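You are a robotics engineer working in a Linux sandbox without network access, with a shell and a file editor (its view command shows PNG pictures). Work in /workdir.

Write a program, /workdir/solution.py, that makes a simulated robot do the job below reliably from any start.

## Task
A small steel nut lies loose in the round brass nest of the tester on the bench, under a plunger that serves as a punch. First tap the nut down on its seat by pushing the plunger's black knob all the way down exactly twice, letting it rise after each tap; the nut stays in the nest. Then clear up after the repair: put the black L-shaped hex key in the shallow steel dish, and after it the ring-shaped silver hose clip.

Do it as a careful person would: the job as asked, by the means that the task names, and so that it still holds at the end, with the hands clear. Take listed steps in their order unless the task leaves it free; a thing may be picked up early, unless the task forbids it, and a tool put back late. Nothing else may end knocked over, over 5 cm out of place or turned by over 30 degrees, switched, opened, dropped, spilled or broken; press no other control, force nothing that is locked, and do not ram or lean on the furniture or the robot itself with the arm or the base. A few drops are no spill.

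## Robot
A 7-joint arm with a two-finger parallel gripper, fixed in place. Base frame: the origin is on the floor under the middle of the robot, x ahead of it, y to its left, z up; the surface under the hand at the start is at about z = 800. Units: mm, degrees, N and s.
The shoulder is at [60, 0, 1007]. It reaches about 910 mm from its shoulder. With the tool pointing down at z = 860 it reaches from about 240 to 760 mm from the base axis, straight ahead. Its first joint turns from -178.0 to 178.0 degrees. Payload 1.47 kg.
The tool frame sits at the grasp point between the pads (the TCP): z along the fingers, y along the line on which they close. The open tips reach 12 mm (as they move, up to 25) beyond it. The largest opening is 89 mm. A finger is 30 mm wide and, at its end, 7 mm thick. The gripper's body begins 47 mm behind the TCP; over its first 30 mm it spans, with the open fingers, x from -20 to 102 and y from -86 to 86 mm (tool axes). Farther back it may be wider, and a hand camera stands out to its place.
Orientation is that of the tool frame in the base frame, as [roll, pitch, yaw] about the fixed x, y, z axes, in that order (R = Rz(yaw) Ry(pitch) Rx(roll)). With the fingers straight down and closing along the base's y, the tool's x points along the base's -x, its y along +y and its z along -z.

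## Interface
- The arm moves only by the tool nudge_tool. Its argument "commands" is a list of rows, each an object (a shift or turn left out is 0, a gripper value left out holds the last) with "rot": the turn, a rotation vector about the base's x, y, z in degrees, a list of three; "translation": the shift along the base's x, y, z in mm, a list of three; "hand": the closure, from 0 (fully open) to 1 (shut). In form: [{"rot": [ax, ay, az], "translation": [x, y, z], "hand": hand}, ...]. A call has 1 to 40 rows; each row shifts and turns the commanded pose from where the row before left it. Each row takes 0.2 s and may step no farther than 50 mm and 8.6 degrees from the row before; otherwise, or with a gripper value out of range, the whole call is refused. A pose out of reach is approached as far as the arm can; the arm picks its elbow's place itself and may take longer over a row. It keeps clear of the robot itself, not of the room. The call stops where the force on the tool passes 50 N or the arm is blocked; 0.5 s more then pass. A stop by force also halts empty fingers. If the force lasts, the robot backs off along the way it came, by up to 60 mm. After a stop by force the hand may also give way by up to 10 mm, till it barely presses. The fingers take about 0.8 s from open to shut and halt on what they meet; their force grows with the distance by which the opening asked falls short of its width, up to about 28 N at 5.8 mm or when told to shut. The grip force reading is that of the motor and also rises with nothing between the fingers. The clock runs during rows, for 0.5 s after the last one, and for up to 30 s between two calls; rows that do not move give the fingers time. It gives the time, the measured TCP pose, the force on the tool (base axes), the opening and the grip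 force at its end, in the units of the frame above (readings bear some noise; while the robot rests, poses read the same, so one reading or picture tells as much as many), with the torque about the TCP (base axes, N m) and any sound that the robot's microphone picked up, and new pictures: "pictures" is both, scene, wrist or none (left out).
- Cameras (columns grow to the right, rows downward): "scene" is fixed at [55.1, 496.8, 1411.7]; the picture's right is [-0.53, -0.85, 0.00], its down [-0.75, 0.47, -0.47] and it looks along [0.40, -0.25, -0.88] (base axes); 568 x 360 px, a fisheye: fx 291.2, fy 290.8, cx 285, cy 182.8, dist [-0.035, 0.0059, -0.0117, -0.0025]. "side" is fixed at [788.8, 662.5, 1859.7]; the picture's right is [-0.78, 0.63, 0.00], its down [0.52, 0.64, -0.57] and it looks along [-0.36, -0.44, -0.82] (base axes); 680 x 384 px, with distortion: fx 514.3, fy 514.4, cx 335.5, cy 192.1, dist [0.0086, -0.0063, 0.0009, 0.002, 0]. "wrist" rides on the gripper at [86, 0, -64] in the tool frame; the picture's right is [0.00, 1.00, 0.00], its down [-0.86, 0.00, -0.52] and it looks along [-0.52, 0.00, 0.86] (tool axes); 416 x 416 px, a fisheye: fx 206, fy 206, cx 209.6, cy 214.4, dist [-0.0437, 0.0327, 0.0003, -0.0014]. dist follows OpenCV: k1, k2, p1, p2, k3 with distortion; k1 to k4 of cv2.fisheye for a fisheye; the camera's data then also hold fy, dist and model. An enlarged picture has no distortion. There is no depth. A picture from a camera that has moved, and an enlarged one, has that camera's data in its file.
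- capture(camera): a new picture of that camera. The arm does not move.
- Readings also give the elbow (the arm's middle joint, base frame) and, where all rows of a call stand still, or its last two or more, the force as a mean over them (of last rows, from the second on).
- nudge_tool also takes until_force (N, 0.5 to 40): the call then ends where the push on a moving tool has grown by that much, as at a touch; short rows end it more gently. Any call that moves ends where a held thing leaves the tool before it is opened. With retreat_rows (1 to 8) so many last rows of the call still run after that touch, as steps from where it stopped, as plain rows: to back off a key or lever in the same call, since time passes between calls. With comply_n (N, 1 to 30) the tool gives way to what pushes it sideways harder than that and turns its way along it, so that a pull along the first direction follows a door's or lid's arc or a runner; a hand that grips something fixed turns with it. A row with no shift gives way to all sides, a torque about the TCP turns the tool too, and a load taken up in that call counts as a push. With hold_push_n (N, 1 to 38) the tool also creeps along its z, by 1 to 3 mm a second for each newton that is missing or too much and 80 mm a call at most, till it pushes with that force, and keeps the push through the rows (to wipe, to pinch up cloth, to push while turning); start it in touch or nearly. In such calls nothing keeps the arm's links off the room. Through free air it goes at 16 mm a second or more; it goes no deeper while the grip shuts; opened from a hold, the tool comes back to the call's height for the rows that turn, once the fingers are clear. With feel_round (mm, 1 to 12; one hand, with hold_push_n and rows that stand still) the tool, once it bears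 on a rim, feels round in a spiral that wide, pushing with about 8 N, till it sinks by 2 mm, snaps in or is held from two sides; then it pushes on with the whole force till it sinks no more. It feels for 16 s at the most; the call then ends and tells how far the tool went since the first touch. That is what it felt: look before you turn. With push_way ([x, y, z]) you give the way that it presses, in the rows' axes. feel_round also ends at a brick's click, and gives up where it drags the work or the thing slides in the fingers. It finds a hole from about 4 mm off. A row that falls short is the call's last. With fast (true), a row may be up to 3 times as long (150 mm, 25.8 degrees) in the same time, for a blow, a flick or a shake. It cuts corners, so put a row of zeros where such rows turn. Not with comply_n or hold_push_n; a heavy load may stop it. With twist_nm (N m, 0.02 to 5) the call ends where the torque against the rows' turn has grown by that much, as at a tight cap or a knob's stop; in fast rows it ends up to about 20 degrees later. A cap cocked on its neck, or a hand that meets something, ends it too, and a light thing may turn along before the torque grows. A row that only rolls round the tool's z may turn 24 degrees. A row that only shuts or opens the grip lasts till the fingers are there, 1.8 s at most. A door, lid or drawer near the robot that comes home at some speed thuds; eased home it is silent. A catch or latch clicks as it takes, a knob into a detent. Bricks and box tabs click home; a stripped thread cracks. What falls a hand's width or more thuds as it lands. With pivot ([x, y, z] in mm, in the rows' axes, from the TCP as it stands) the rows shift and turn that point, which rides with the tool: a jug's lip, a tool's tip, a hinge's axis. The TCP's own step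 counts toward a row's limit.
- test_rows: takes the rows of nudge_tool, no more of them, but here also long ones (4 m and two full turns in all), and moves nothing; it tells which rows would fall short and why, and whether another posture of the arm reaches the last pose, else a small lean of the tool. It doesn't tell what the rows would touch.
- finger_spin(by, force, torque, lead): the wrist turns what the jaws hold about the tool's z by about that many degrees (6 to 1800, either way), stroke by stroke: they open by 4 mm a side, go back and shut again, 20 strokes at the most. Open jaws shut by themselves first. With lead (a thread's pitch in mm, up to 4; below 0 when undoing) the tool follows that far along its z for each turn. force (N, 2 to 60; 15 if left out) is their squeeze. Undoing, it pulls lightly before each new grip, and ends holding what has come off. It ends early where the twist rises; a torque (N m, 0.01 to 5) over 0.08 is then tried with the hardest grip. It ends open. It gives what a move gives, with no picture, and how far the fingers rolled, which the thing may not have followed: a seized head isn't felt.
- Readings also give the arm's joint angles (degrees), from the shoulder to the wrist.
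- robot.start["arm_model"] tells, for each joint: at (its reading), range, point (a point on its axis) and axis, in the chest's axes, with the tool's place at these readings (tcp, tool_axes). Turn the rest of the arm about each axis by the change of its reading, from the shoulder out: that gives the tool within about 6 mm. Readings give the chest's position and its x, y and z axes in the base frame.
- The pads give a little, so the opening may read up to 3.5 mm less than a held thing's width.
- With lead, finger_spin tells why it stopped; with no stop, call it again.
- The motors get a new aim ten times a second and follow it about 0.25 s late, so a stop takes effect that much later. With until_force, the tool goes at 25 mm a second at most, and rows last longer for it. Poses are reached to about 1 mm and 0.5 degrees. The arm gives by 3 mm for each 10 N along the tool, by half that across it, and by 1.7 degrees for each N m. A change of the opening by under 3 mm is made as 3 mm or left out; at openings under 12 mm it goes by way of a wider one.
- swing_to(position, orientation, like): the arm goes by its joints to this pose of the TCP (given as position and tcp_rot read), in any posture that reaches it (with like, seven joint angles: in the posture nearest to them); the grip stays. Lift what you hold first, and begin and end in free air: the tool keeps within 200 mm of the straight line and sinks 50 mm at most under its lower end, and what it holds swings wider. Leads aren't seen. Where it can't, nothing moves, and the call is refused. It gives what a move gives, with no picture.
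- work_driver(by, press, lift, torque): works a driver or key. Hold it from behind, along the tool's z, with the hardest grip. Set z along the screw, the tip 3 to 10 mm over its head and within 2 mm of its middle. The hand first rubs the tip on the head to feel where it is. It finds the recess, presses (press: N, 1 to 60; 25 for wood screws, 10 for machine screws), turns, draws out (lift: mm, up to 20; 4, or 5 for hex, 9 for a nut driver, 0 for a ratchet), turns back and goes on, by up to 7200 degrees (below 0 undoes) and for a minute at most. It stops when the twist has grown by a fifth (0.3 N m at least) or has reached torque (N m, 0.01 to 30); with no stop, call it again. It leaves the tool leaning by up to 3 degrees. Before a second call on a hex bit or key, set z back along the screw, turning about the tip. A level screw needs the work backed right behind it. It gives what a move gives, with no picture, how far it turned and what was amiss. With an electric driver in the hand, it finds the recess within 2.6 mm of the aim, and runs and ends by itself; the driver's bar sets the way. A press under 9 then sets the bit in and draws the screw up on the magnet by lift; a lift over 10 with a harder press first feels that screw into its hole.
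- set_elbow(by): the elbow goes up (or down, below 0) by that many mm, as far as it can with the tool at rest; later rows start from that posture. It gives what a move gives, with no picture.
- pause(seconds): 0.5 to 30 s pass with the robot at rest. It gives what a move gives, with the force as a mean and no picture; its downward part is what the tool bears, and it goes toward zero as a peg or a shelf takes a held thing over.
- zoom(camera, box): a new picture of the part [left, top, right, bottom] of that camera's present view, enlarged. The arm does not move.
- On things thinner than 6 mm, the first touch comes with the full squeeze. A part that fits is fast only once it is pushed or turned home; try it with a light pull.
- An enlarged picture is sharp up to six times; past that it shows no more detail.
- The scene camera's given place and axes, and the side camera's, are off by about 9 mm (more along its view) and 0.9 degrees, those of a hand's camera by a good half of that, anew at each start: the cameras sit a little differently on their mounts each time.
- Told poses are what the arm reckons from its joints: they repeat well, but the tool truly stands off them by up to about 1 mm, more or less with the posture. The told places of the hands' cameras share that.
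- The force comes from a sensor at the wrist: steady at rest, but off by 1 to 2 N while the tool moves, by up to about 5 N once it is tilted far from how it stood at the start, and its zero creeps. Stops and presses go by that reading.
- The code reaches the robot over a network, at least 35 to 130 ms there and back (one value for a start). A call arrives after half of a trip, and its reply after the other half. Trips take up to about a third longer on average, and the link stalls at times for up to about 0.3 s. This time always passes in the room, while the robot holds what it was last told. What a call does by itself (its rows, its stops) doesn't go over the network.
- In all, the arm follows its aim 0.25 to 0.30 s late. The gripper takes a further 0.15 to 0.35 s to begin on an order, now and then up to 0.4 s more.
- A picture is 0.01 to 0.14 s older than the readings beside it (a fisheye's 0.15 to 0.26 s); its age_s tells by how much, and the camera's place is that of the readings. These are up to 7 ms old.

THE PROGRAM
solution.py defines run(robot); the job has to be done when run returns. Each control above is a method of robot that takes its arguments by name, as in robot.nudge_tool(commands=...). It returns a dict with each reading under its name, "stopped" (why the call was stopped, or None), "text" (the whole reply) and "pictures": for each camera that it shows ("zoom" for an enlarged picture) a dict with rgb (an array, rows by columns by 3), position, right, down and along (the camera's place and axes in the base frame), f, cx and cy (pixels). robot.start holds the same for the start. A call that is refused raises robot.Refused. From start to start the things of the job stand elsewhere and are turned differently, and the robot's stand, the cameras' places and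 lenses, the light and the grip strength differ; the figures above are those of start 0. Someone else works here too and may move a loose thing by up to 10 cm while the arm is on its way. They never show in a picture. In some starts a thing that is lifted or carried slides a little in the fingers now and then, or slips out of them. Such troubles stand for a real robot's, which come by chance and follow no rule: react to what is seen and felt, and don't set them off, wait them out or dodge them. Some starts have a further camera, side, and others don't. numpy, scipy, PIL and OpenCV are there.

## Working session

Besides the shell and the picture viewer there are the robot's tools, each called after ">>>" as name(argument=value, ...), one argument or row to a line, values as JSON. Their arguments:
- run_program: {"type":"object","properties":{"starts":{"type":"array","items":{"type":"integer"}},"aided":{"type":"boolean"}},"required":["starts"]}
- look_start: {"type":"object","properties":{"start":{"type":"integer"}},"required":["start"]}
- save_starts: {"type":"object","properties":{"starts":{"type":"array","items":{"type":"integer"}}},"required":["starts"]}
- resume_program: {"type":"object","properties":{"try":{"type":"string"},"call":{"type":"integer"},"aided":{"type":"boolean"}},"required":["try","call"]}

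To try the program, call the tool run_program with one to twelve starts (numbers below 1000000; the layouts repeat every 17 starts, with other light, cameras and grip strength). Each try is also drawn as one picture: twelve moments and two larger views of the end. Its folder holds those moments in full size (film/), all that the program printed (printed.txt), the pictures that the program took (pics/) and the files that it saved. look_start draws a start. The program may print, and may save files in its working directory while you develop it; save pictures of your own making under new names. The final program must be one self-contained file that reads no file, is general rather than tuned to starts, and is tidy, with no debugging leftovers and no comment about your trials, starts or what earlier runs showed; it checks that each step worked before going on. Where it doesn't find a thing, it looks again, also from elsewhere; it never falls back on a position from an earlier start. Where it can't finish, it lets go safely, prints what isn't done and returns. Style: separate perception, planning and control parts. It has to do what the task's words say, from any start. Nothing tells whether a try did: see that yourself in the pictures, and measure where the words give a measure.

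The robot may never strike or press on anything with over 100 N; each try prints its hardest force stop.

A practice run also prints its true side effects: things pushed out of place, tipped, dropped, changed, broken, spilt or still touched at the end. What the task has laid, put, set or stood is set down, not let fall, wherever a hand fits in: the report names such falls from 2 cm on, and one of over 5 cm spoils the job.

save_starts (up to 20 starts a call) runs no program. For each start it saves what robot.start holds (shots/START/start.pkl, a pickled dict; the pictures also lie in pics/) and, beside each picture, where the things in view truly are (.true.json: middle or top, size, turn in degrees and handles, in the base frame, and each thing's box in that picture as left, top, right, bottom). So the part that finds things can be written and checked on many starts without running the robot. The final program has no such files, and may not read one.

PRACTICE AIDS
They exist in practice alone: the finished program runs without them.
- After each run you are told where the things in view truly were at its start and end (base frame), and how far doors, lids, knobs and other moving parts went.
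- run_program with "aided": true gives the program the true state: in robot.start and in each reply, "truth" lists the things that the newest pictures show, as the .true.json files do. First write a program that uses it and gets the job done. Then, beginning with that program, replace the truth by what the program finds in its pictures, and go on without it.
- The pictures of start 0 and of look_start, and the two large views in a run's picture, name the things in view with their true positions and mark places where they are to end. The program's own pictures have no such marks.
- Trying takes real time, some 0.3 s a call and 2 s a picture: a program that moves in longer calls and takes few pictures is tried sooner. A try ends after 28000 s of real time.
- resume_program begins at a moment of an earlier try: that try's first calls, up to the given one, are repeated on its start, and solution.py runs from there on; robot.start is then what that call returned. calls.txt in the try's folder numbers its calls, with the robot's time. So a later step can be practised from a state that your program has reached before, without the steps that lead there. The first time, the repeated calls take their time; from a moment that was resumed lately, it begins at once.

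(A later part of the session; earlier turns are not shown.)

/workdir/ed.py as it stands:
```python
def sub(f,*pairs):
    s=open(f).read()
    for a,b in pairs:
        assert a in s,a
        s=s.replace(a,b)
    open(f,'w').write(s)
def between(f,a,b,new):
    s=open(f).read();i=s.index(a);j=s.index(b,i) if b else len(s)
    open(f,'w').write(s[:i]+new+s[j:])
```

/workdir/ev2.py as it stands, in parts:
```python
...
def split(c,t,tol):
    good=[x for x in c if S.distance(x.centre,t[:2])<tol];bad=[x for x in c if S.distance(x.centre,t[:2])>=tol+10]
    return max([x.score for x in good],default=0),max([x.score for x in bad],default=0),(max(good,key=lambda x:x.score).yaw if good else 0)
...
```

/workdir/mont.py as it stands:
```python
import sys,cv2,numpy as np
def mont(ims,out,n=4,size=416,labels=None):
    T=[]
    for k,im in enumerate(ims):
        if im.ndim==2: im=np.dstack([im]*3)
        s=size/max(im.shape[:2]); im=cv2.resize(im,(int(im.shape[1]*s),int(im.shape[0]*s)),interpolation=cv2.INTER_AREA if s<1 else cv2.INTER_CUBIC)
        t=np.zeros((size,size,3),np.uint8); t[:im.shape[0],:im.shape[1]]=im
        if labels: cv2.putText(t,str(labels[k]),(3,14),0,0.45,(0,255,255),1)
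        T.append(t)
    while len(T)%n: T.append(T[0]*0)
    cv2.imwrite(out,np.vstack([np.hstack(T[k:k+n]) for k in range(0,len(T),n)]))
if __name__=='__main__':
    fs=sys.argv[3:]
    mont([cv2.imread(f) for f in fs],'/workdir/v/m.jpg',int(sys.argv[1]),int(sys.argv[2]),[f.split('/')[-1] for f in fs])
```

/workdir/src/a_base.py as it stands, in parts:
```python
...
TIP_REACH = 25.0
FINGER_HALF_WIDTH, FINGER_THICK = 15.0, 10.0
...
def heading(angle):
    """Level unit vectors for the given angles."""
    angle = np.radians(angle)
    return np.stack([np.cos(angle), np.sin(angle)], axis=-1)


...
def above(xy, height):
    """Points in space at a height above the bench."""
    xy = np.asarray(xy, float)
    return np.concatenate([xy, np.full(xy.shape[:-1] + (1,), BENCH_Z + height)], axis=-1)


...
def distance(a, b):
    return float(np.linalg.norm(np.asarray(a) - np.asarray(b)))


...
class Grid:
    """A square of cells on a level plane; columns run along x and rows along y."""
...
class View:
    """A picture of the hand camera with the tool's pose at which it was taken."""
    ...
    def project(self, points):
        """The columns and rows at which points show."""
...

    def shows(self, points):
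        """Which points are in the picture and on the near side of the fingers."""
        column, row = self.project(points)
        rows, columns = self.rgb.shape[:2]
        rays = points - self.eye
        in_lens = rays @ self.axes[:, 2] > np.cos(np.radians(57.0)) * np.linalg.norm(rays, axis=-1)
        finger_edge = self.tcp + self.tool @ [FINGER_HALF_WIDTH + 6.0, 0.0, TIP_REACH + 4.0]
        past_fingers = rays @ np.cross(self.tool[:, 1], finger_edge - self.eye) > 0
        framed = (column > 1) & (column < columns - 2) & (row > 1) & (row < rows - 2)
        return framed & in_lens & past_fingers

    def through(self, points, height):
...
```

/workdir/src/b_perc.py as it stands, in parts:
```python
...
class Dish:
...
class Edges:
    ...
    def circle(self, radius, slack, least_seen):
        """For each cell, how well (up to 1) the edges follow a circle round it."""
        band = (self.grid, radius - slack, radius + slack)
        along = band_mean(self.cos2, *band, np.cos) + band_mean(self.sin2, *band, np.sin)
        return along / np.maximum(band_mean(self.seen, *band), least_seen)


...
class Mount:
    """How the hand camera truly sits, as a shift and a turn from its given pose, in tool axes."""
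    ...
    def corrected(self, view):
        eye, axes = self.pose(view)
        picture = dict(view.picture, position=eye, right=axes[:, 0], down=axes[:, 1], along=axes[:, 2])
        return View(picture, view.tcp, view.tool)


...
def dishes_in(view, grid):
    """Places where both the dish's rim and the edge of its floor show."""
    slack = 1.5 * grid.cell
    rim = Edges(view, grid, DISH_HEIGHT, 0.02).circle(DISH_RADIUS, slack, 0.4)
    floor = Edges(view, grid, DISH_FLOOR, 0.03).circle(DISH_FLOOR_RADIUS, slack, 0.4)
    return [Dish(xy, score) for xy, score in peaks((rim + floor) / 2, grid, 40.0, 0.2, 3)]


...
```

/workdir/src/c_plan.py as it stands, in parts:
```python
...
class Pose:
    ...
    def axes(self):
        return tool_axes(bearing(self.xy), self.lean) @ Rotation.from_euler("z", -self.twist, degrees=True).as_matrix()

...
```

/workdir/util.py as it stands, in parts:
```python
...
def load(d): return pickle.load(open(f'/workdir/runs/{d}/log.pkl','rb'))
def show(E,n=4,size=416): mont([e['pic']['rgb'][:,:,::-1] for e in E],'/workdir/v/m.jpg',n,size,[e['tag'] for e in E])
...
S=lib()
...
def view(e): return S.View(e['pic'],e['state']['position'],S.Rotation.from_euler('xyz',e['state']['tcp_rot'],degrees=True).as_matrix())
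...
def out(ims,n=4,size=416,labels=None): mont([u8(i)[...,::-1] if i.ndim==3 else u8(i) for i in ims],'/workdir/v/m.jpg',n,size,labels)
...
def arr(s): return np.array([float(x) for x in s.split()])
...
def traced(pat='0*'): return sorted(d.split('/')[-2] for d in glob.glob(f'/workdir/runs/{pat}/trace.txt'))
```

```bash
cd /workdir && n=$(grep -n 'pick_up' runs/015_start13/trace.txt | head -1 | cut -d: -f1); sed -n "$((n-16)),$((n+22))p" runs/015_start13/trace.txt | cut -c1-230; echo; n=$(grep -n 'pick_up' runs/015_start2/trace.txt | sed -n 3p | cut -d: -f1); sed -n "$((n-16)),$((n+22))p" runs/015_start2/trace.txt | cut -c1-230
```

```text
* sighted Key [335.6 103.5] -> Key([327.6  53.8],98.66,-1,0.90)
* inspect Key [335.6 103.5] -> Key([327.6  53.8],98.66,-1,0.90)
* holds -> False
56 nudge 12  t 81.9 [ 322.1   93.9 1074.6] [180.  -0.  99.] F [0.2 0.1 0.2] w 0.0 [ 48 -42 -18 133 -12  88 -65] 
57 set_e 0  t 82.9 [ 322.    93.7 1074.5] [180.  -0.  99.] F [0.2 0.2 0.3] w 0.0 [ 37 -40 -12 133  -7  87 -70] 
58 test_rows ['stopped', 'text', 'every row is in reach', 'truth', 'pictures'] every row is in reach
* reaches [Pose([321.4  94.4],238.57,78.81,0.00),Pose([321.4  94.4],129.29,78.81,0.00),Pose([321.4   -> True
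59 nudge 1  t 84.4 [ 321.9   93.7 1074.5] [180.  -0.  99.] F [0.1 0.1 0.4] w 28.1 [ 37 -40 -12 133  -8  87 -70] 
* approach [[[324.1  76.6],98.66,7.20],[[320.5 100.3],98.66,2.40],[[316.9 124. ],98.66,12.00],9] 28.0 -> Pose([321.4  94.4],275.00,78.81,0.00)
60 nudge 6  t 86.2 [322.2  93.8 914.7] [-180.   -0.   99.] F [ 0.4 -0.1  0.3] w 28.1 [ 36 -37 -15 157 -10  59 -70] 
61 nudge 19 3.0 t 91.1 [322.2  93.7 824.9] [-180.   -0.   99.] F [ 0.3 -0.1  0.9] w 28.1 [ 36 -24 -18 166 -12  38 -71] STOP stopped in row 14: the force on the tool changed by as much 
* touch_down 0.00 3.00 -> -0.10
62 capture pic 17
* key_lies_at Key([327.6  53.8],98.66,-1,0.90) -> True
63 nudge 3  t 92.3 [322.4  93.7 824.8] [-180.   -0.   99.] F [-1.8 -0.4  5.5] w 28.1 [ 36 -24 -18 166 -12  38 -71] 
64 nudge 1  t 94.2 [322.4  93.5 824.7] [180.   0.  98.] F [-1.5 -0.5  7.6] w 6.5 [ 35 -24 -18 166 -12  38 -70] 
* pick_up Key([327.6  53.8],98.66,-1,0.90) Pose([321.4  94.4],275.00,78.81,0.00) -> True
* backing_off Pose([322.2  93.7],22.40,78.99,0.00) arr -> [Pose([322.2  93.7],26.40,78.99,0.00),Pose([322.2  93.7],26.40,78.99,0.00)]
* carry_path Pose([322.2  93.7],26.40,78.99,0.00) arr 6.50 -> [Pose([322.2  93.7],47.00,78.99,0.00),Pose([311.9 279. ],47.00,84.69,0.00),Pose([138.4 316.8],80.00,90.00,0.00),30]
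65 nudge 31  t 101.5 [217.8 318.6 879.7] [180.   0. 151.] F [ 0.4  0.2 -0.1] w 6.5 [ 63 -15   1 148   0  47 -88] 
* carry [Pose([322.2  93.7],26.40,78.99,0.00),Pose([335.5 233.8],47.00,82.79,0.00),Pose([218.6 318 -> True
* DROP -> 89/a22/in108
66 nudge 1  t 102.7 [217.9 318.6 879.8] [180.   0. 151.] F [0.5 0.  0.2] w 10.8 [ 63 -15   1 148   0  47 -88] 
67 nudge 3  t 103.9 [217.7 318.  904.5] [180.   0. 151.] F [0.1 0.3 0.2] w 10.8 [ 63 -18   1 146   0  52 -88] 
68 nudge 1  t 105.5 [217.7 318.  904.5] [180.   0. 151.] F [0.2 0.2 0.3] w 0.0 [ 63 -18   1 146   0  52 -88] 
69 nudge 9  t 108.0 [ 217.9  318.5 1075.5] [180.   0. 151.] F [0.2 0.  0.2] w 0.0 [ 64 -24   0 123   0  81 -88] 
70 nudge 14  t 111.4 [ 189.2  260.3 1074.8] [180.  -0.  63.] F [0.4 0.1 0.4] w 0.0 [ 46 -38  12 132   7  86  -8] 
71 zoom pic 18
T key 251.0 340.0 802.0 0
T dish 122.0 388.0 821.0 0
T clip 535.0 103.0 806.0 0
* sighted Dish [218.6 318.3] -> Dish([122.6 387.3],0.83)
* sighted Key [218.6 318.3] -> Key([253.3 292.6],111.68,-1,0.91)
* inspect Key [218.6 318.3] -> Key([253.3 292.6],111.68,-1,0.91)
* holds -> False
72 nudge 9  t 115.2 [ 237.2  331.4 1075.3] [180.   0. 111.] F [0.2 0.4 0.3] w 0.0 [ 54 -20   6 119   2  81 -52] 
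73 set_e 0  t 116.2 [ 237.1  331.3 1075.3] [180.   0. 111.] F [0.3 0.1 0.1] w 0.0 [ 54 -20   6 119   2  81 -52] 
74 test_rows ['stopped', 'text', 'every row is in reach', 'truth', 'pictures'] every row is in reach
* reaches [Pose([238.1 330.7],238.57,49.99,0.00),Pose([238.1 330.7],129.29,49.99,0.00),Pose([238.1 3 -> True

T clip 429.0 -29.0 806.0 0
* sighted Dish [276.7 294. ] -> Dish([207.7 331.5],0.72)
* sighted Key [276.7 294. ] -> Key([267.3 329. ],304.42,0,0.78)
* inspect Key [276.7 294. ] -> Key([267.3 329. ],304.42,0,0.78)
* holds -> False
88 nudge 13  t 146.6 [ 304.2  275.3 1074.6] [180.   0. 124.] F [-0.2  0.1  0.1] w 0.0 [ 57 -22  -7 121  -3  81 -73] 
89 set_e 0  t 147.4 [ 304.1  275.2 1074.6] [180.   0. 124.] F [-0.1  0.2  0.1] w 0.0 [ 57 -22  -7 121  -3  81 -73] 
90 test_rows ['stopped', 'text', 'every row is in reach', 'truth', 'pictures'] every row is in reach
* reaches [Pose([304.1 275.4],238.57,75.97,0.00),Pose([304.1 275.4],129.29,75.97,0.00),Pose([304.1 2 -> True
91 nudge 1  t 148.8 [ 304.1  275.3 1074.6] [180.   0. 124.] F [-0.1  0.2  0.1] w 28.1 [ 57 -22  -7 121  -3  81 -73] 
* approach [[[280.3 310.1],304.42,7.20],[[293.9 290.3],304.42,2.40],[[307.5 270.5],304.42,12.00],9] 2 -> Pose([304.1 275.4],275.00,75.97,0.00)
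92 nudge 6  t 150.6 [304.2 275.3 914.6] [180.   0. 124.] F [0.  0.2 0.3] w 28.1 [ 56 -16  -7 142  -3  54 -74] 
93 nudge 19 3.0 t 155.5 [303.9 275.4 824.8] [180.   0. 124.] F [0.1 0.1 0.8] w 28.1 [ 56  -5  -7 149  -1  36 -75] STOP stopped in row 14: the force on the tool changed by as much 
* touch_down 0.00 3.00 -> -0.20
94 nudge 3  t 156.6 [304.1 275.5 824.7] [180.   0. 124.] F [-0.8 -1.   4.7] w 28.4 [ 56  -5  -7 149  -1  36 -75] 
95 nudge 1  t 158.0 [304.1 276.1 824.5] [180.   0. 124.] F [-1.3 -1.1  7. ] w 4.8 [ 56  -5  -7 149  -1  36 -75] 
* pick_up Key([267.3 329. ],304.42,0,0.78) Pose([304.1 275.4],275.00,75.97,0.00) -> True
* backing_off Pose([303.9 275.4],22.30,75.95,-0.00) arr -> [Pose([303.9 275.4],26.30,75.95,0.00),Pose([318.9 274.8],26.30,77.72,0.00),Pose([327.9 274.4],40.30,78.73,0.00),Pose([335.9 274. ],58.30,79.61,0.00)]
* carry_path Pose([335.9 274. ],58.30,79.61,0.00) arr 4.80 -> [Pose([335.9 274. ],61.18,79.61,0.00),Pose([269.5 297.8],80.00,76.98,0.00),Pose([219.7 315.5],80.00,75.00,0.00),8]
96 nudge 9  t 161.1 [302.8 285.7 880. ] [-180.   -0.  128.] F [ 0.1  0.2 -0.2] w 4.8 [ 55 -11  -6 144  -1  47 -77] 
* carry [Pose([303.9 275.4],26.30,75.95,0.00),Pose([335.9 274. ],58.30,79.61,0.00),Pose([302.7 285 -> True
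* DROP -> 78/a36/in154
97 nudge 1  t 162.4 [302.8 285.7 880. ] [-180.   -0.  128.] F [-0.1  0.3  0. ] w 10.0 [ 55 -11  -6 144  -1  47 -77] 
98 nudge 3  t 163.6 [303.2 285.7 905.1] [-180.   -0.  128.] F [-0.2  0.1  0. ] w 10.0 [ 55 -14  -6 142  -2  52 -77] 
99 nudge 1  t 164.8 [303.2 285.7 905.1] [-180.   -0.  128.] F [-0.2  0.1  0.1] w 0.0 [ 55 -14  -6 142  -2  52 -77] 
100 nudge 9  t 167.1 [ 301.9  286.  1074.9] [-180.   -0.  128.] F [0.1 0.2 0. ] w 0.0 [ 54 -20  -4 119  -1  81 -77] 
101 nudge 12  t 170.1 [ 260.8  235.8 1074.4] [180.  -0.  49.] F [0.  0.2 0.3] w 0.0 [ 40 -33   7 129   4  84  -4] 
102 zoom pic 20
T key 320.0 314.0 813.0 97
T dish 222.0 326.0 821.0 0
T clip 429.0 -29.0 806.0 0
* sighted Dish [302.7 285.9] -> Dish([223.2 326.4],0.72)
* sighted Key [302.7 285.9] -> Key([357.7 289.6],148.83,0,0.77)
* inspect Key [302.7 285.9] -> Key([357.7 289.6],148.83,0,0.77)
* holds -> False
103 nudge 13  t 175.4 [ 327.7  307.  1074.9] [-180.    0.  -31.] F [ 0.   0.1 -0.1] w 0.0 [ 23 -15  22 114   6  80  75] 
104 set_e 0  t 176.3 [ 327.6  306.9 1074.9] [-180.    0.  -31.] F [0.  0.2 0. ] w 0.0 [ 23 -15  22 114   6  80  75] 
105 test_rows ['stopped', 'text', 'every row is in reach', 'truth', 'pictures'] every row is in reach
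* reaches [Pose([327.7 307.7],238.57,-80.14,0.00),Pose([327.7 307.7],129.29,-80.14,0.00),Pose([327.7 -> True
```

```bash
cd /workdir && ls runs/015_start13 runs | head -150 | tr '\n' ' '; echo; grep -n '^T dish' runs/015_start13/trace.txt | head -8; for d in runs/0*_start13 runs/0*_start30; do echo $d; grep -h 'sighted Dish' $d/trace.txt 2>/dev/null | awk -F'->' '{print $2}' | head -5 | tr '\n' ' '; echo; done
```

```text
runs: 002_start0 003_start0 003_start7 004_start7 005_start10 005_start3 005_start7 005_start9 006_start0 006_start1 006_start2 006_start3 006_start4 006_start5 006_start6 006_start7 006_start8 007_start10 007_start11 007_start12 007_start13 007_start14 007_start15 007_start16 007_start9 008_start17 008_start20 008_start22 009_start18 009_start19 009_start21 009_start23 009_start24 009_start26 009_start27 009_start29 009_start30 010_start25 010_start27 010_start28 010_start31 010_start32 010_start33 010_start34 010_start37 010_start41 010_start44 011_start0 011_start11 011_start14 011_start15 011_start4 011_start8 012_start0 012_start11 012_start14 012_start15 012_start4 012_start8 013_start0 013_start11 013_start14 013_start15 013_start3 013_start4 013_start7 014_start1 014_start10 014_start12 014_start2 014_start5 014_start6 014_start9 015_start13 015_start16 015_start2 015_start3 015_start5 015_start8  runs/015_start13: calls.txt film film.png log.pkl pics printed.txt solution.py trace.txt 
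14:T dish 139.0 330.0 821.0 0
22:T dish 139.0 330.0 821.0 0
30:T dish 139.0 330.0 821.0 0
38:T dish 139.0 330.0 821.0 0
46:T dish 139.0 330.0 821.0 0
62:T dish 139.0 330.0 821.0 0
77:T dish 139.0 330.0 821.0 0
95:T dish 139.0 330.0 821.0 0
runs/007_start13

runs/015_start13
 Dish([138.4 328.8],0.78)  Dish([122.6 387.3],0.83)  Dish([121.5 387. ],0.81)  Dish([121.8 388.5],0.81)  Dish([122.5 388.7],0.79) 
runs/009_start30
 Dish([140.1 330. ],0.78)  Dish([139.4 329.9],0.78)  Dish([140.2 329.2],0.77)  Dish([138.7 329.2],0.79) 
```

```bash
cd /workdir && python3 - <<'E'
import re,glob,numpy as np
for f in sorted(glob.glob('runs/*/trace.txt')):
    P=[]
    for l in open(f):
        if l.startswith('* sighted Dish') and 'None' not in l.split('->')[-1]:
            P.append(np.array([float(x) for x in re.search(r'\[([-\d. ]+)\]',l.split('->')[-1])[1].split()]))
    d=[(i,int(np.linalg.norm(b-a))) for i,(a,b) in enumerate(zip(P,P[1:])) if np.linalg.norm(b-a)>25]
    if d: print(f,d)
E
```

```text
runs/012_start8/trace.txt [(16, 126)]
runs/013_start14/trace.txt [(7, 25)]
runs/013_start7/trace.txt [(8, 33)]
runs/014_start5/trace.txt [(12, 70), (15, 139), (16, 115)]
runs/015_start13/trace.txt [(0, 60)]
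```

```bash
cd /workdir && grep -l dish_stands runs/*/solution.py src_v10/* | tr '\n' ' '; echo; grep -h -A14 'def dish_stands' runs/008_start17/solution.py runs/009_start18/solution.py | head -40; grep -h -A26 'def deliver' runs/009_start18/solution.py; grep -h 'dish_stands' runs/*/trace.txt | awk -F'->' '{print $2}' | sort | uniq -c
```

```text
runs/009_start18/solution.py runs/009_start19/solution.py runs/009_start21/solution.py runs/009_start23/solution.py runs/009_start24/solution.py runs/009_start26/solution.py runs/009_start27/solution.py runs/009_start29/solution.py runs/009_start30/solution.py 
def dish_stands_at(view, dish):
    """Whether the dish shows where it is expected, even if partly hidden."""
    return any(other.score > 0.35 and distance(other.centre, dish.centre) < 9.0
               for other in dishes_in(view, Grid(dish.centre, 130.0, 2.0))[:1])


FINDERS = {Dish: dishes_in, Key: keys_in, Clip: clips_in}


def sighted(kind, view, place, dish):
    """The thing of a kind that a close view of a place shows beyond doubt, or None."""
    if kind is Dish:
        found = dishes_in(view, Grid(place, 190.0, 1.5))
    else:
        found = [thing for thing in FINDERS[kind](view, Grid(place, 140.0, 0.7))
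    def deliver(self, load, hold):
        """Carries a held outline to the dish and sets it down there, or back where it lay if the dish is gone."""
        arm = self.arm
        for least in (22.0, 60.0, 100.0):
            path = carry_path(arm.pose, load, arm.width, self.bench, self.dish, self.contents, least)
            if self.carry(path, hold):
                if not dish_stands_at(arm.look(), self.dish):
                    self.carry([pose.at_height(path[-1].height) for pose in path[::-1]], hold)
                    arm.set_down()
                    self.dish = self.find(Dish, self.dish.centre)
                    return
                if arm.touch_down(DISH_FLOOR, 4.0) < 15.0:
                    arm.let_go()
                    return
            if not arm.holds_something():
                return
        raise Unfinished("the way into the dish is blocked")

    def put_away(self, kind):
        """Picks and places a thing till it is seen to lie in the dish."""
        thing, failed = self.find(kind), []
        self.bench.vacate(thing.outline(), 16.0)
        for _ in range(self.ATTEMPTS):
            if self.dish.holds(thing):
                break
            grip = self.approach(thing, failed)
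            if self.pick_up(thing, grip, trusted=len(failed) > 2):
     19  False
     17  True
```

View /workdir/runs/015_start13/film.png

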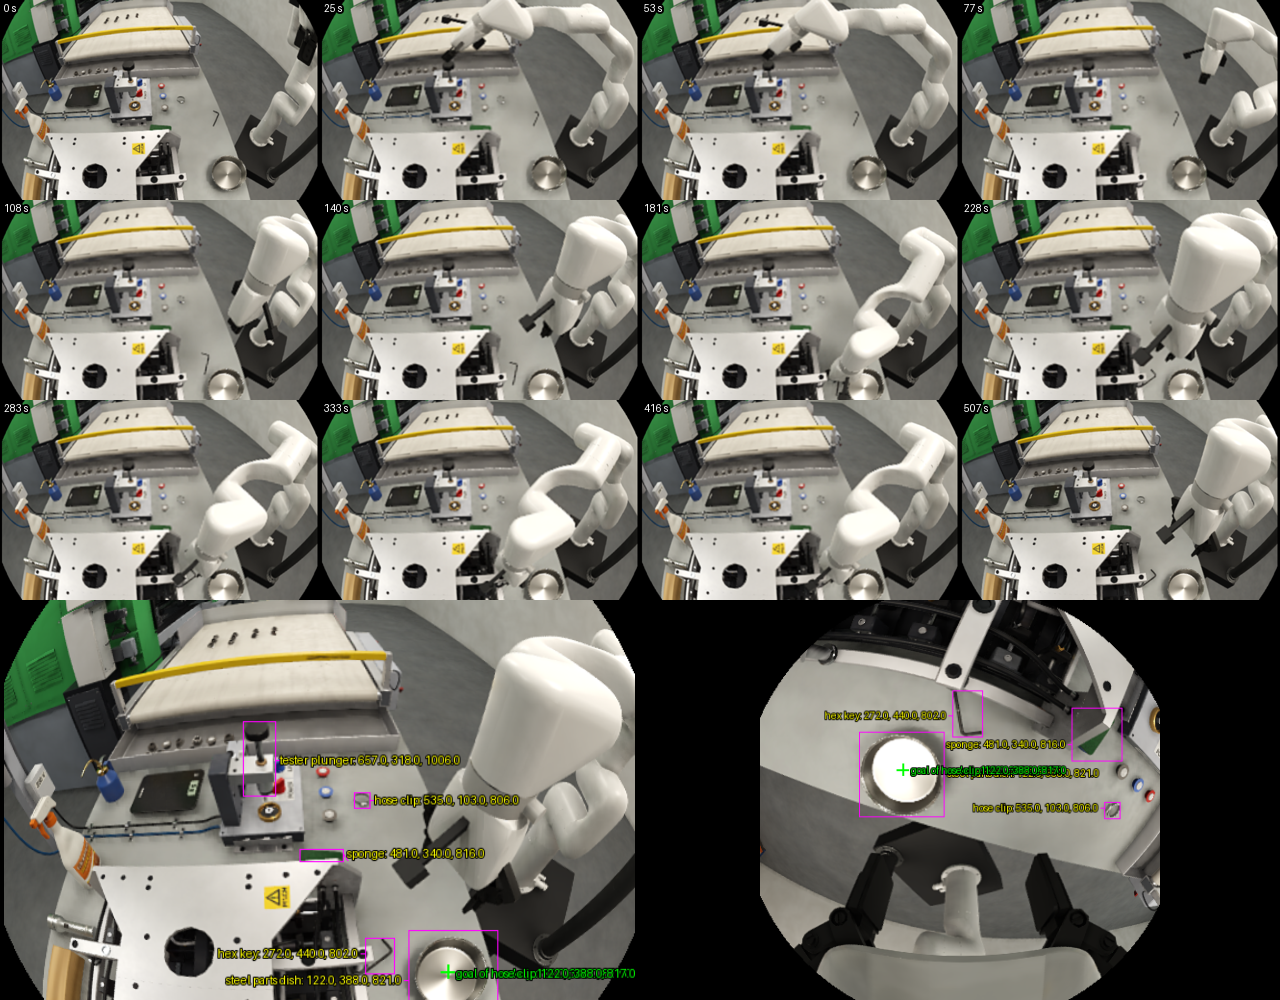

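```bash
cd /workdir && cat > ev11.py <<'E'
from util import *
def items():
  for run in traced('009*'):
    L=load(run);m=S.Mount();dish=None
    for l in open(f'/workdir/runs/{run}/trace.txt'):
        r=l.split('->')[-1].strip();p=re.match(r'\d+ \w+ pic (\d+)',l)
        if p: pic=int(p[1])
        elif l.startswith('* fit_mount'): m=S.Mount(*map(arr,re.findall(r'\[([-\d. ]+)\]',r)[:2]))
        elif l.startswith('* sighted Dish') and r!='None': dish=S.Dish(arr(re.search(r'\[([-\d. ]+)\]',r)[1]),1)
        elif l.startswith('* dish_stands'): yield run,pic,m.corrected(view(L[pic])),dish,r
if __name__=='__main__':
  ims=[];lab=[];seen={}
  for run,pic,v,dish,r in items():
    f=S.dishes_in(v,S.Grid(dish.centre,130.,2.))
    print(run,pic,r,[(round(d.score,2),round(S.distance(d.centre,dish.centre))) for d in f])
    seen[run,r]=seen.get((run,r),0)+1
    if seen[run,r]<2:
        im=v.rgb.copy()
        for R,h in ((73,42),(62,14)):
            P=S.above(dish.centre+R*S.heading(np.arange(0,360,6.)),h);ok=v.shows(P)
            for x,y in np.array(v.project(P)).T[ok]: cv2.circle(im,(int(x),int(y)),1,(255,0,0),-1)
        ims.append(im);lab.append(f'{run} {pic} {r}')
  out(ims[:12],4,380,lab)
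E
python3 ev11.py
```

```text
009_start18 25 True [(0.67, 0), (0.2, 134)]
009_start18 28 True [(0.86, 2), (0.24, 142), (0.22, 144)]
009_start19 18 True [(0.84, 2)]
009_start19 23 True [(0.82, 2), (0.21, 141)]
009_start21 18 True [(0.53, 2), (0.41, 73), (0.28, 80)]
009_start21 21 True [(0.86, 0), (0.42, 142), (0.21, 143)]
009_start23 18 True [(0.57, 2)]
009_start23 21 True [(0.74, 2), (0.35, 145), (0.21, 142)]
009_start24 18 True [(0.71, 4)]
009_start24 21 False [(0.58, 14)]
009_start24 26 False [(0.6, 16)]
009_start24 31 False [(0.59, 14)]
009_start24 36 False [(0.59, 14)]
009_start24 41 False [(0.59, 15)]
009_start24 46 False [(0.58, 16)]
009_start24 51 False [(0.58, 16)]
009_start24 56 False [(0.58, 15)]
009_start24 61 False [(0.58, 14)]
009_start24 66 False [(0.6, 14)]
009_start24 71 False [(0.58, 16)]
009_start24 76 False [(0.59, 14)]
009_start24 81 False [(0.58, 15)]
009_start24 86 True [(0.59, 0)]
009_start26 22 False [(0.59, 13), (0.38, 150)]
009_start26 27 False [(0.59, 13), (0.37, 150)]
009_start26 32 True [(0.55, 2), (0.41, 150)]
009_start26 35 False [(0.61, 14)]
009_start26 40 False [(0.61, 16)]
009_start26 45 False [(0.58, 13)]
009_start26 50 False [(0.59, 13)]
009_start26 55 True [(0.6, 0)]
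009_start27 28 True [(0.67, 0), (0.25, 142)]
009_start29 18 True [(0.5, 0)]
009_start29 21 True [(0.89, 2), (0.23, 141), (0.21, 143)]
009_start30 21 True [(0.66, 0), (0.26, 142)]
009_start30 24 True [(0.77, 0), (0.21, 140)]
```

View /workdir/v/m.jpg

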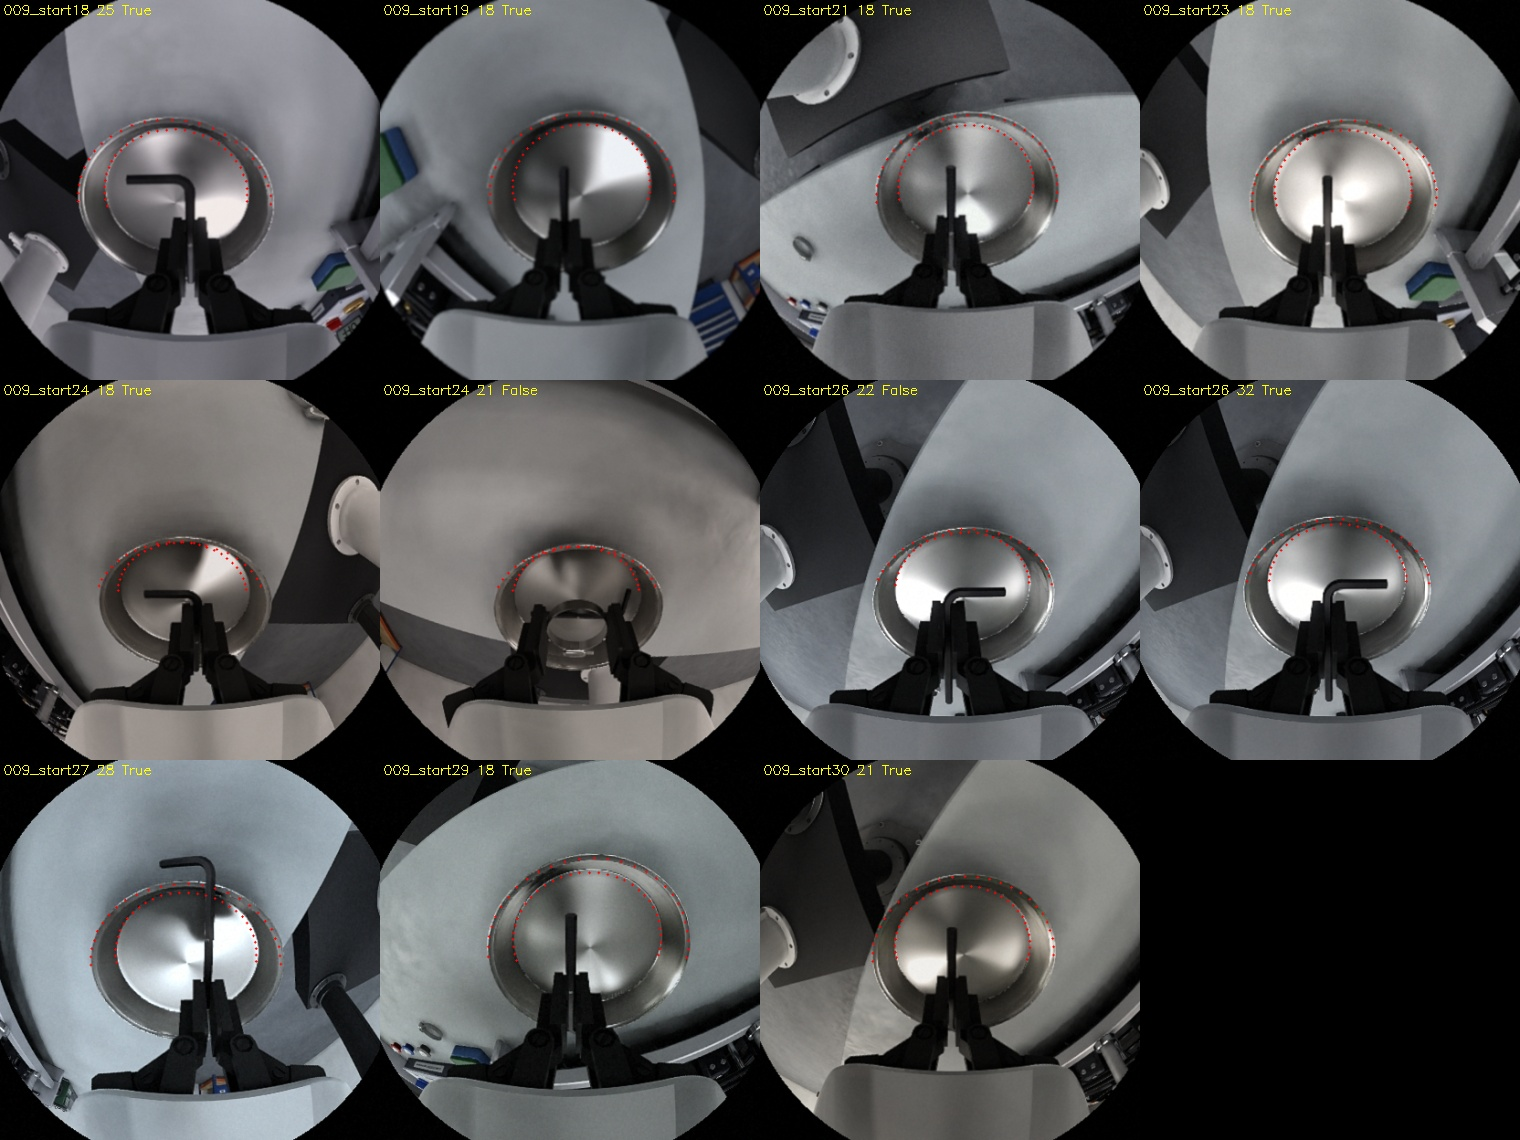

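```bash
cd /workdir && python3 - <<'E'
from ed import *
sub('src/a_base.py',('''    def shows(self, points):
        """Which points are in the picture and on the near side of the fingers."""
        column, row = self.project(points)
        rows, columns = self.rgb.shape[:2]
        rays = points - self.eye
        in_lens = rays @ self.axes[:, 2] > np.cos(np.radians(57.0)) * np.linalg.norm(rays, axis=-1)
        finger_edge = self.tcp + self.tool @ [FINGER_HALF_WIDTH + 6.0, 0.0, TIP_REACH + 4.0]
        past_fingers = rays @ np.cross(self.tool[:, 1], finger_edge - self.eye) > 0
        framed = (column > 1) & (column < columns - 2) & (row > 1) & (row < rows - 2)
        return framed & in_lens & past_fingers
''','''    def frames(self, points):
        """Which points are in the picture, though the hand may hide them."""
        column, row = self.project(points)
        rows, columns = self.rgb.shape[:2]
        rays = points - self.eye
        in_lens = rays @ self.axes[:, 2] > np.cos(np.radians(57.0)) * np.linalg.norm(rays, axis=-1)
        return in_lens & (column > 1) & (column < columns - 2) & (row > 1) & (row < rows - 2)

    def shows(self, points):
        """Which points are in the picture and on the near side of the fingers."""
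        finger_edge = self.tcp + self.tool @ [FINGER_HALF_WIDTH + 6.0, 0.0, TIP_REACH + 4.0]
        return self.frames(points) & ((points - self.eye) @ np.cross(self.tool[:, 1], finger_edge - self.eye) > 0)
'''))
E
cat > ev12.py <<'E'
from ev11 import *
class W(S.View): shows=S.View.frames
rng=np.random.default_rng(0)
for run,pic,v,dish,r in items():
    c=dish.centre+rng.uniform(0,100)*S.heading(rng.uniform(0,360))
    f=S.dishes_in(W(v.picture,v.tcp,v.tool),S.Grid(c,190.,1.5))
    print(run,pic,r,[(round(d.score,2),round(S.distance(d.centre,dish.centre))) for d in f])
E
python3 ev12.py; python3 - <<'E'
import pickle
s=pickle.load(open('/workdir/shots/0/start.pkl','rb'))
m=s['arm_model'];print([j['range'] for j in (m['joints'] if 'joints' in m else m)])
E
tail -60 runs/015_start8/trace.txt | grep -E 'approach|touch_down|pic|sighted' | cut -c1-250 | sed 's/\[\[.*\]\] //' ; python3 - <<'E'
import sys;sys.path.insert(0,'/workdir')
from util import *
L=load('015_start8');M=load('015_start13');print(len(L),len(M))
show([L[-1],L[-3],M[-1],M[-3]],4,380)
E
```

```text
009_start18 25 True [(0.56, 0), (0.37, 144), (0.28, 260)]
009_start18 28 True [(0.67, 2), (0.33, 156), (0.25, 202)]
009_start19 18 True [(0.54, 1), (0.4, 185), (0.31, 201)]
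009_start19 23 True [(0.69, 0), (0.3, 246), (0.24, 203)]
009_start21 18 True [(0.42, 3), (0.27, 176), (0.24, 240)]
009_start21 21 True [(0.68, 2), (0.32, 183), (0.28, 301)]
009_start23 18 True [(0.5, 2), (0.31, 228), (0.3, 205)]
009_start23 21 True [(0.58, 2), (0.36, 157), (0.31, 148)]
009_start24 18 True [(0.51, 4), (0.34, 216), (0.26, 158)]
009_start24 21 False [(0.45, 1), (0.26, 60), (0.24, 138)]
009_start24 26 False [(0.41, 12), (0.25, 170), (0.25, 145)]
009_start24 31 False [(0.42, 2), (0.28, 304), (0.26, 58)]
009_start24 36 False [(0.43, 1), (0.29, 138), (0.24, 242)]
009_start24 41 False [(0.44, 2), (0.29, 68)]
009_start24 46 False [(0.43, 2), (0.28, 303), (0.23, 57)]
009_start24 51 False [(0.43, 1), (0.28, 136), (0.23, 59)]
009_start24 56 False [(0.44, 1), (0.28, 163), (0.27, 199)]
009_start24 61 False [(0.43, 2), (0.29, 138), (0.24, 57)]
009_start24 66 False [(0.45, 2), (0.35, 147), (0.29, 143)]
009_start24 71 False [(0.43, 2), (0.25, 58), (0.25, 159)]
009_start24 76 False [(0.44, 1), (0.29, 138), (0.25, 59)]
009_start24 81 False [(0.42, 2), (0.31, 137), (0.24, 60)]
009_start24 86 True [(0.46, 2), (0.34, 148), (0.29, 146)]
009_start26 22 False [(0.47, 1), (0.32, 230), (0.31, 161)]
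009_start26 27 False [(0.47, 2), (0.29, 165), (0.28, 229)]
009_start26 32 True [(0.46, 1), (0.43, 150), (0.33, 277)]
009_start26 35 False [(0.51, 2), (0.32, 157), (0.23, 61)]
009_start26 40 False [(0.5, 1), (0.35, 155), (0.26, 147)]
009_start26 45 False [(0.46, 1), (0.25, 219), (0.23, 61)]
009_start26 50 False [(0.48, 1), (0.36, 177), (0.25, 163)]
009_start26 55 True [(0.48, 1), (0.36, 159), (0.25, 146)]
009_start27 28 True [(0.55, 2), (0.31, 157), (0.23, 160)]
009_start29 18 True [(0.39, 2), (0.3, 188), (0.24, 169)]
009_start29 21 True [(0.69, 1), (0.29, 198), (0.28, 203)]
009_start30 21 True [(0.54, 1), (0.3, 281), (0.29, 149)]
009_start30 24 True [(0.61, 1), (0.29, 136), (0.25, 218)]
357 test_rows ['stopped', 'text', 'every row is in reach', 'truth', 'pictures'] every row is in reach
* approach [[[348.2 408.4],127.94,7.20],[[333.5 427.4],127.94,2.40],[[318.7 446.3],127.94,12.00],9] 2 -> Pose([344.5 413.2],275.00,72.49,0.00)
* touch_down 0.00 3.00 -> 16.60
* pick_up Key([362.4 390.3],127.94,-1,0.93) Pose([344.5 413.2],275.00,72.49,0.00) -> False
363 zoom pic 61
* sighted Key [344.7 412.8] -> Key([362.2 390.2],127.93,-1,0.93)
366 test_rows ['stopped', 'text', 'every row is in reach', 'truth', 'pictures'] every row is in reach
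* approach [[[348.  408.3],127.93,7.20],[[333.3 427.2],127.93,2.40],[[318.5 446.2],127.93,12.00],9] 2 -> Pose([344.4 413. ],275.00,-107.52,0.00)
* touch_down 0.00 3.00 -> 16.10
* pick_up Key([362.2 390.2],127.93,-1,0.93) Pose([344.4 413. ],275.00,-107.52,0.00) -> False
372 zoom pic 62
* sighted Key [344.6 411.8] -> Key([362.1 390. ],127.77,-1,0.93)
375 test_rows ['stopped', 'text', 'every row is in reach', 'truth', 'pictures'] every row is in reach
* approach [[[348.  408.2],127.77,7.20],[[333.3 427.1],127.77,2.40],[[318.6 446.1],127.77,12.00],9] 2 -> Pose([329.6 431.9],275.00,69.75,0.00)
* touch_down 0.00 3.00 -> 75.20
* pick_up Key([362.1 390. ],127.77,-1,0.93) Pose([329.6 431.9],275.00,69.75,0.00) -> False
381 zoom pic 63
* sighted Key [329.7 431.8] -> Key([361.9 390.5],127.92,-1,0.93)
64 57Traceback (most recent call last):
  File "<stdin>", line 3, in <module>
TypeError: string indices must be integers, not 'str'
```

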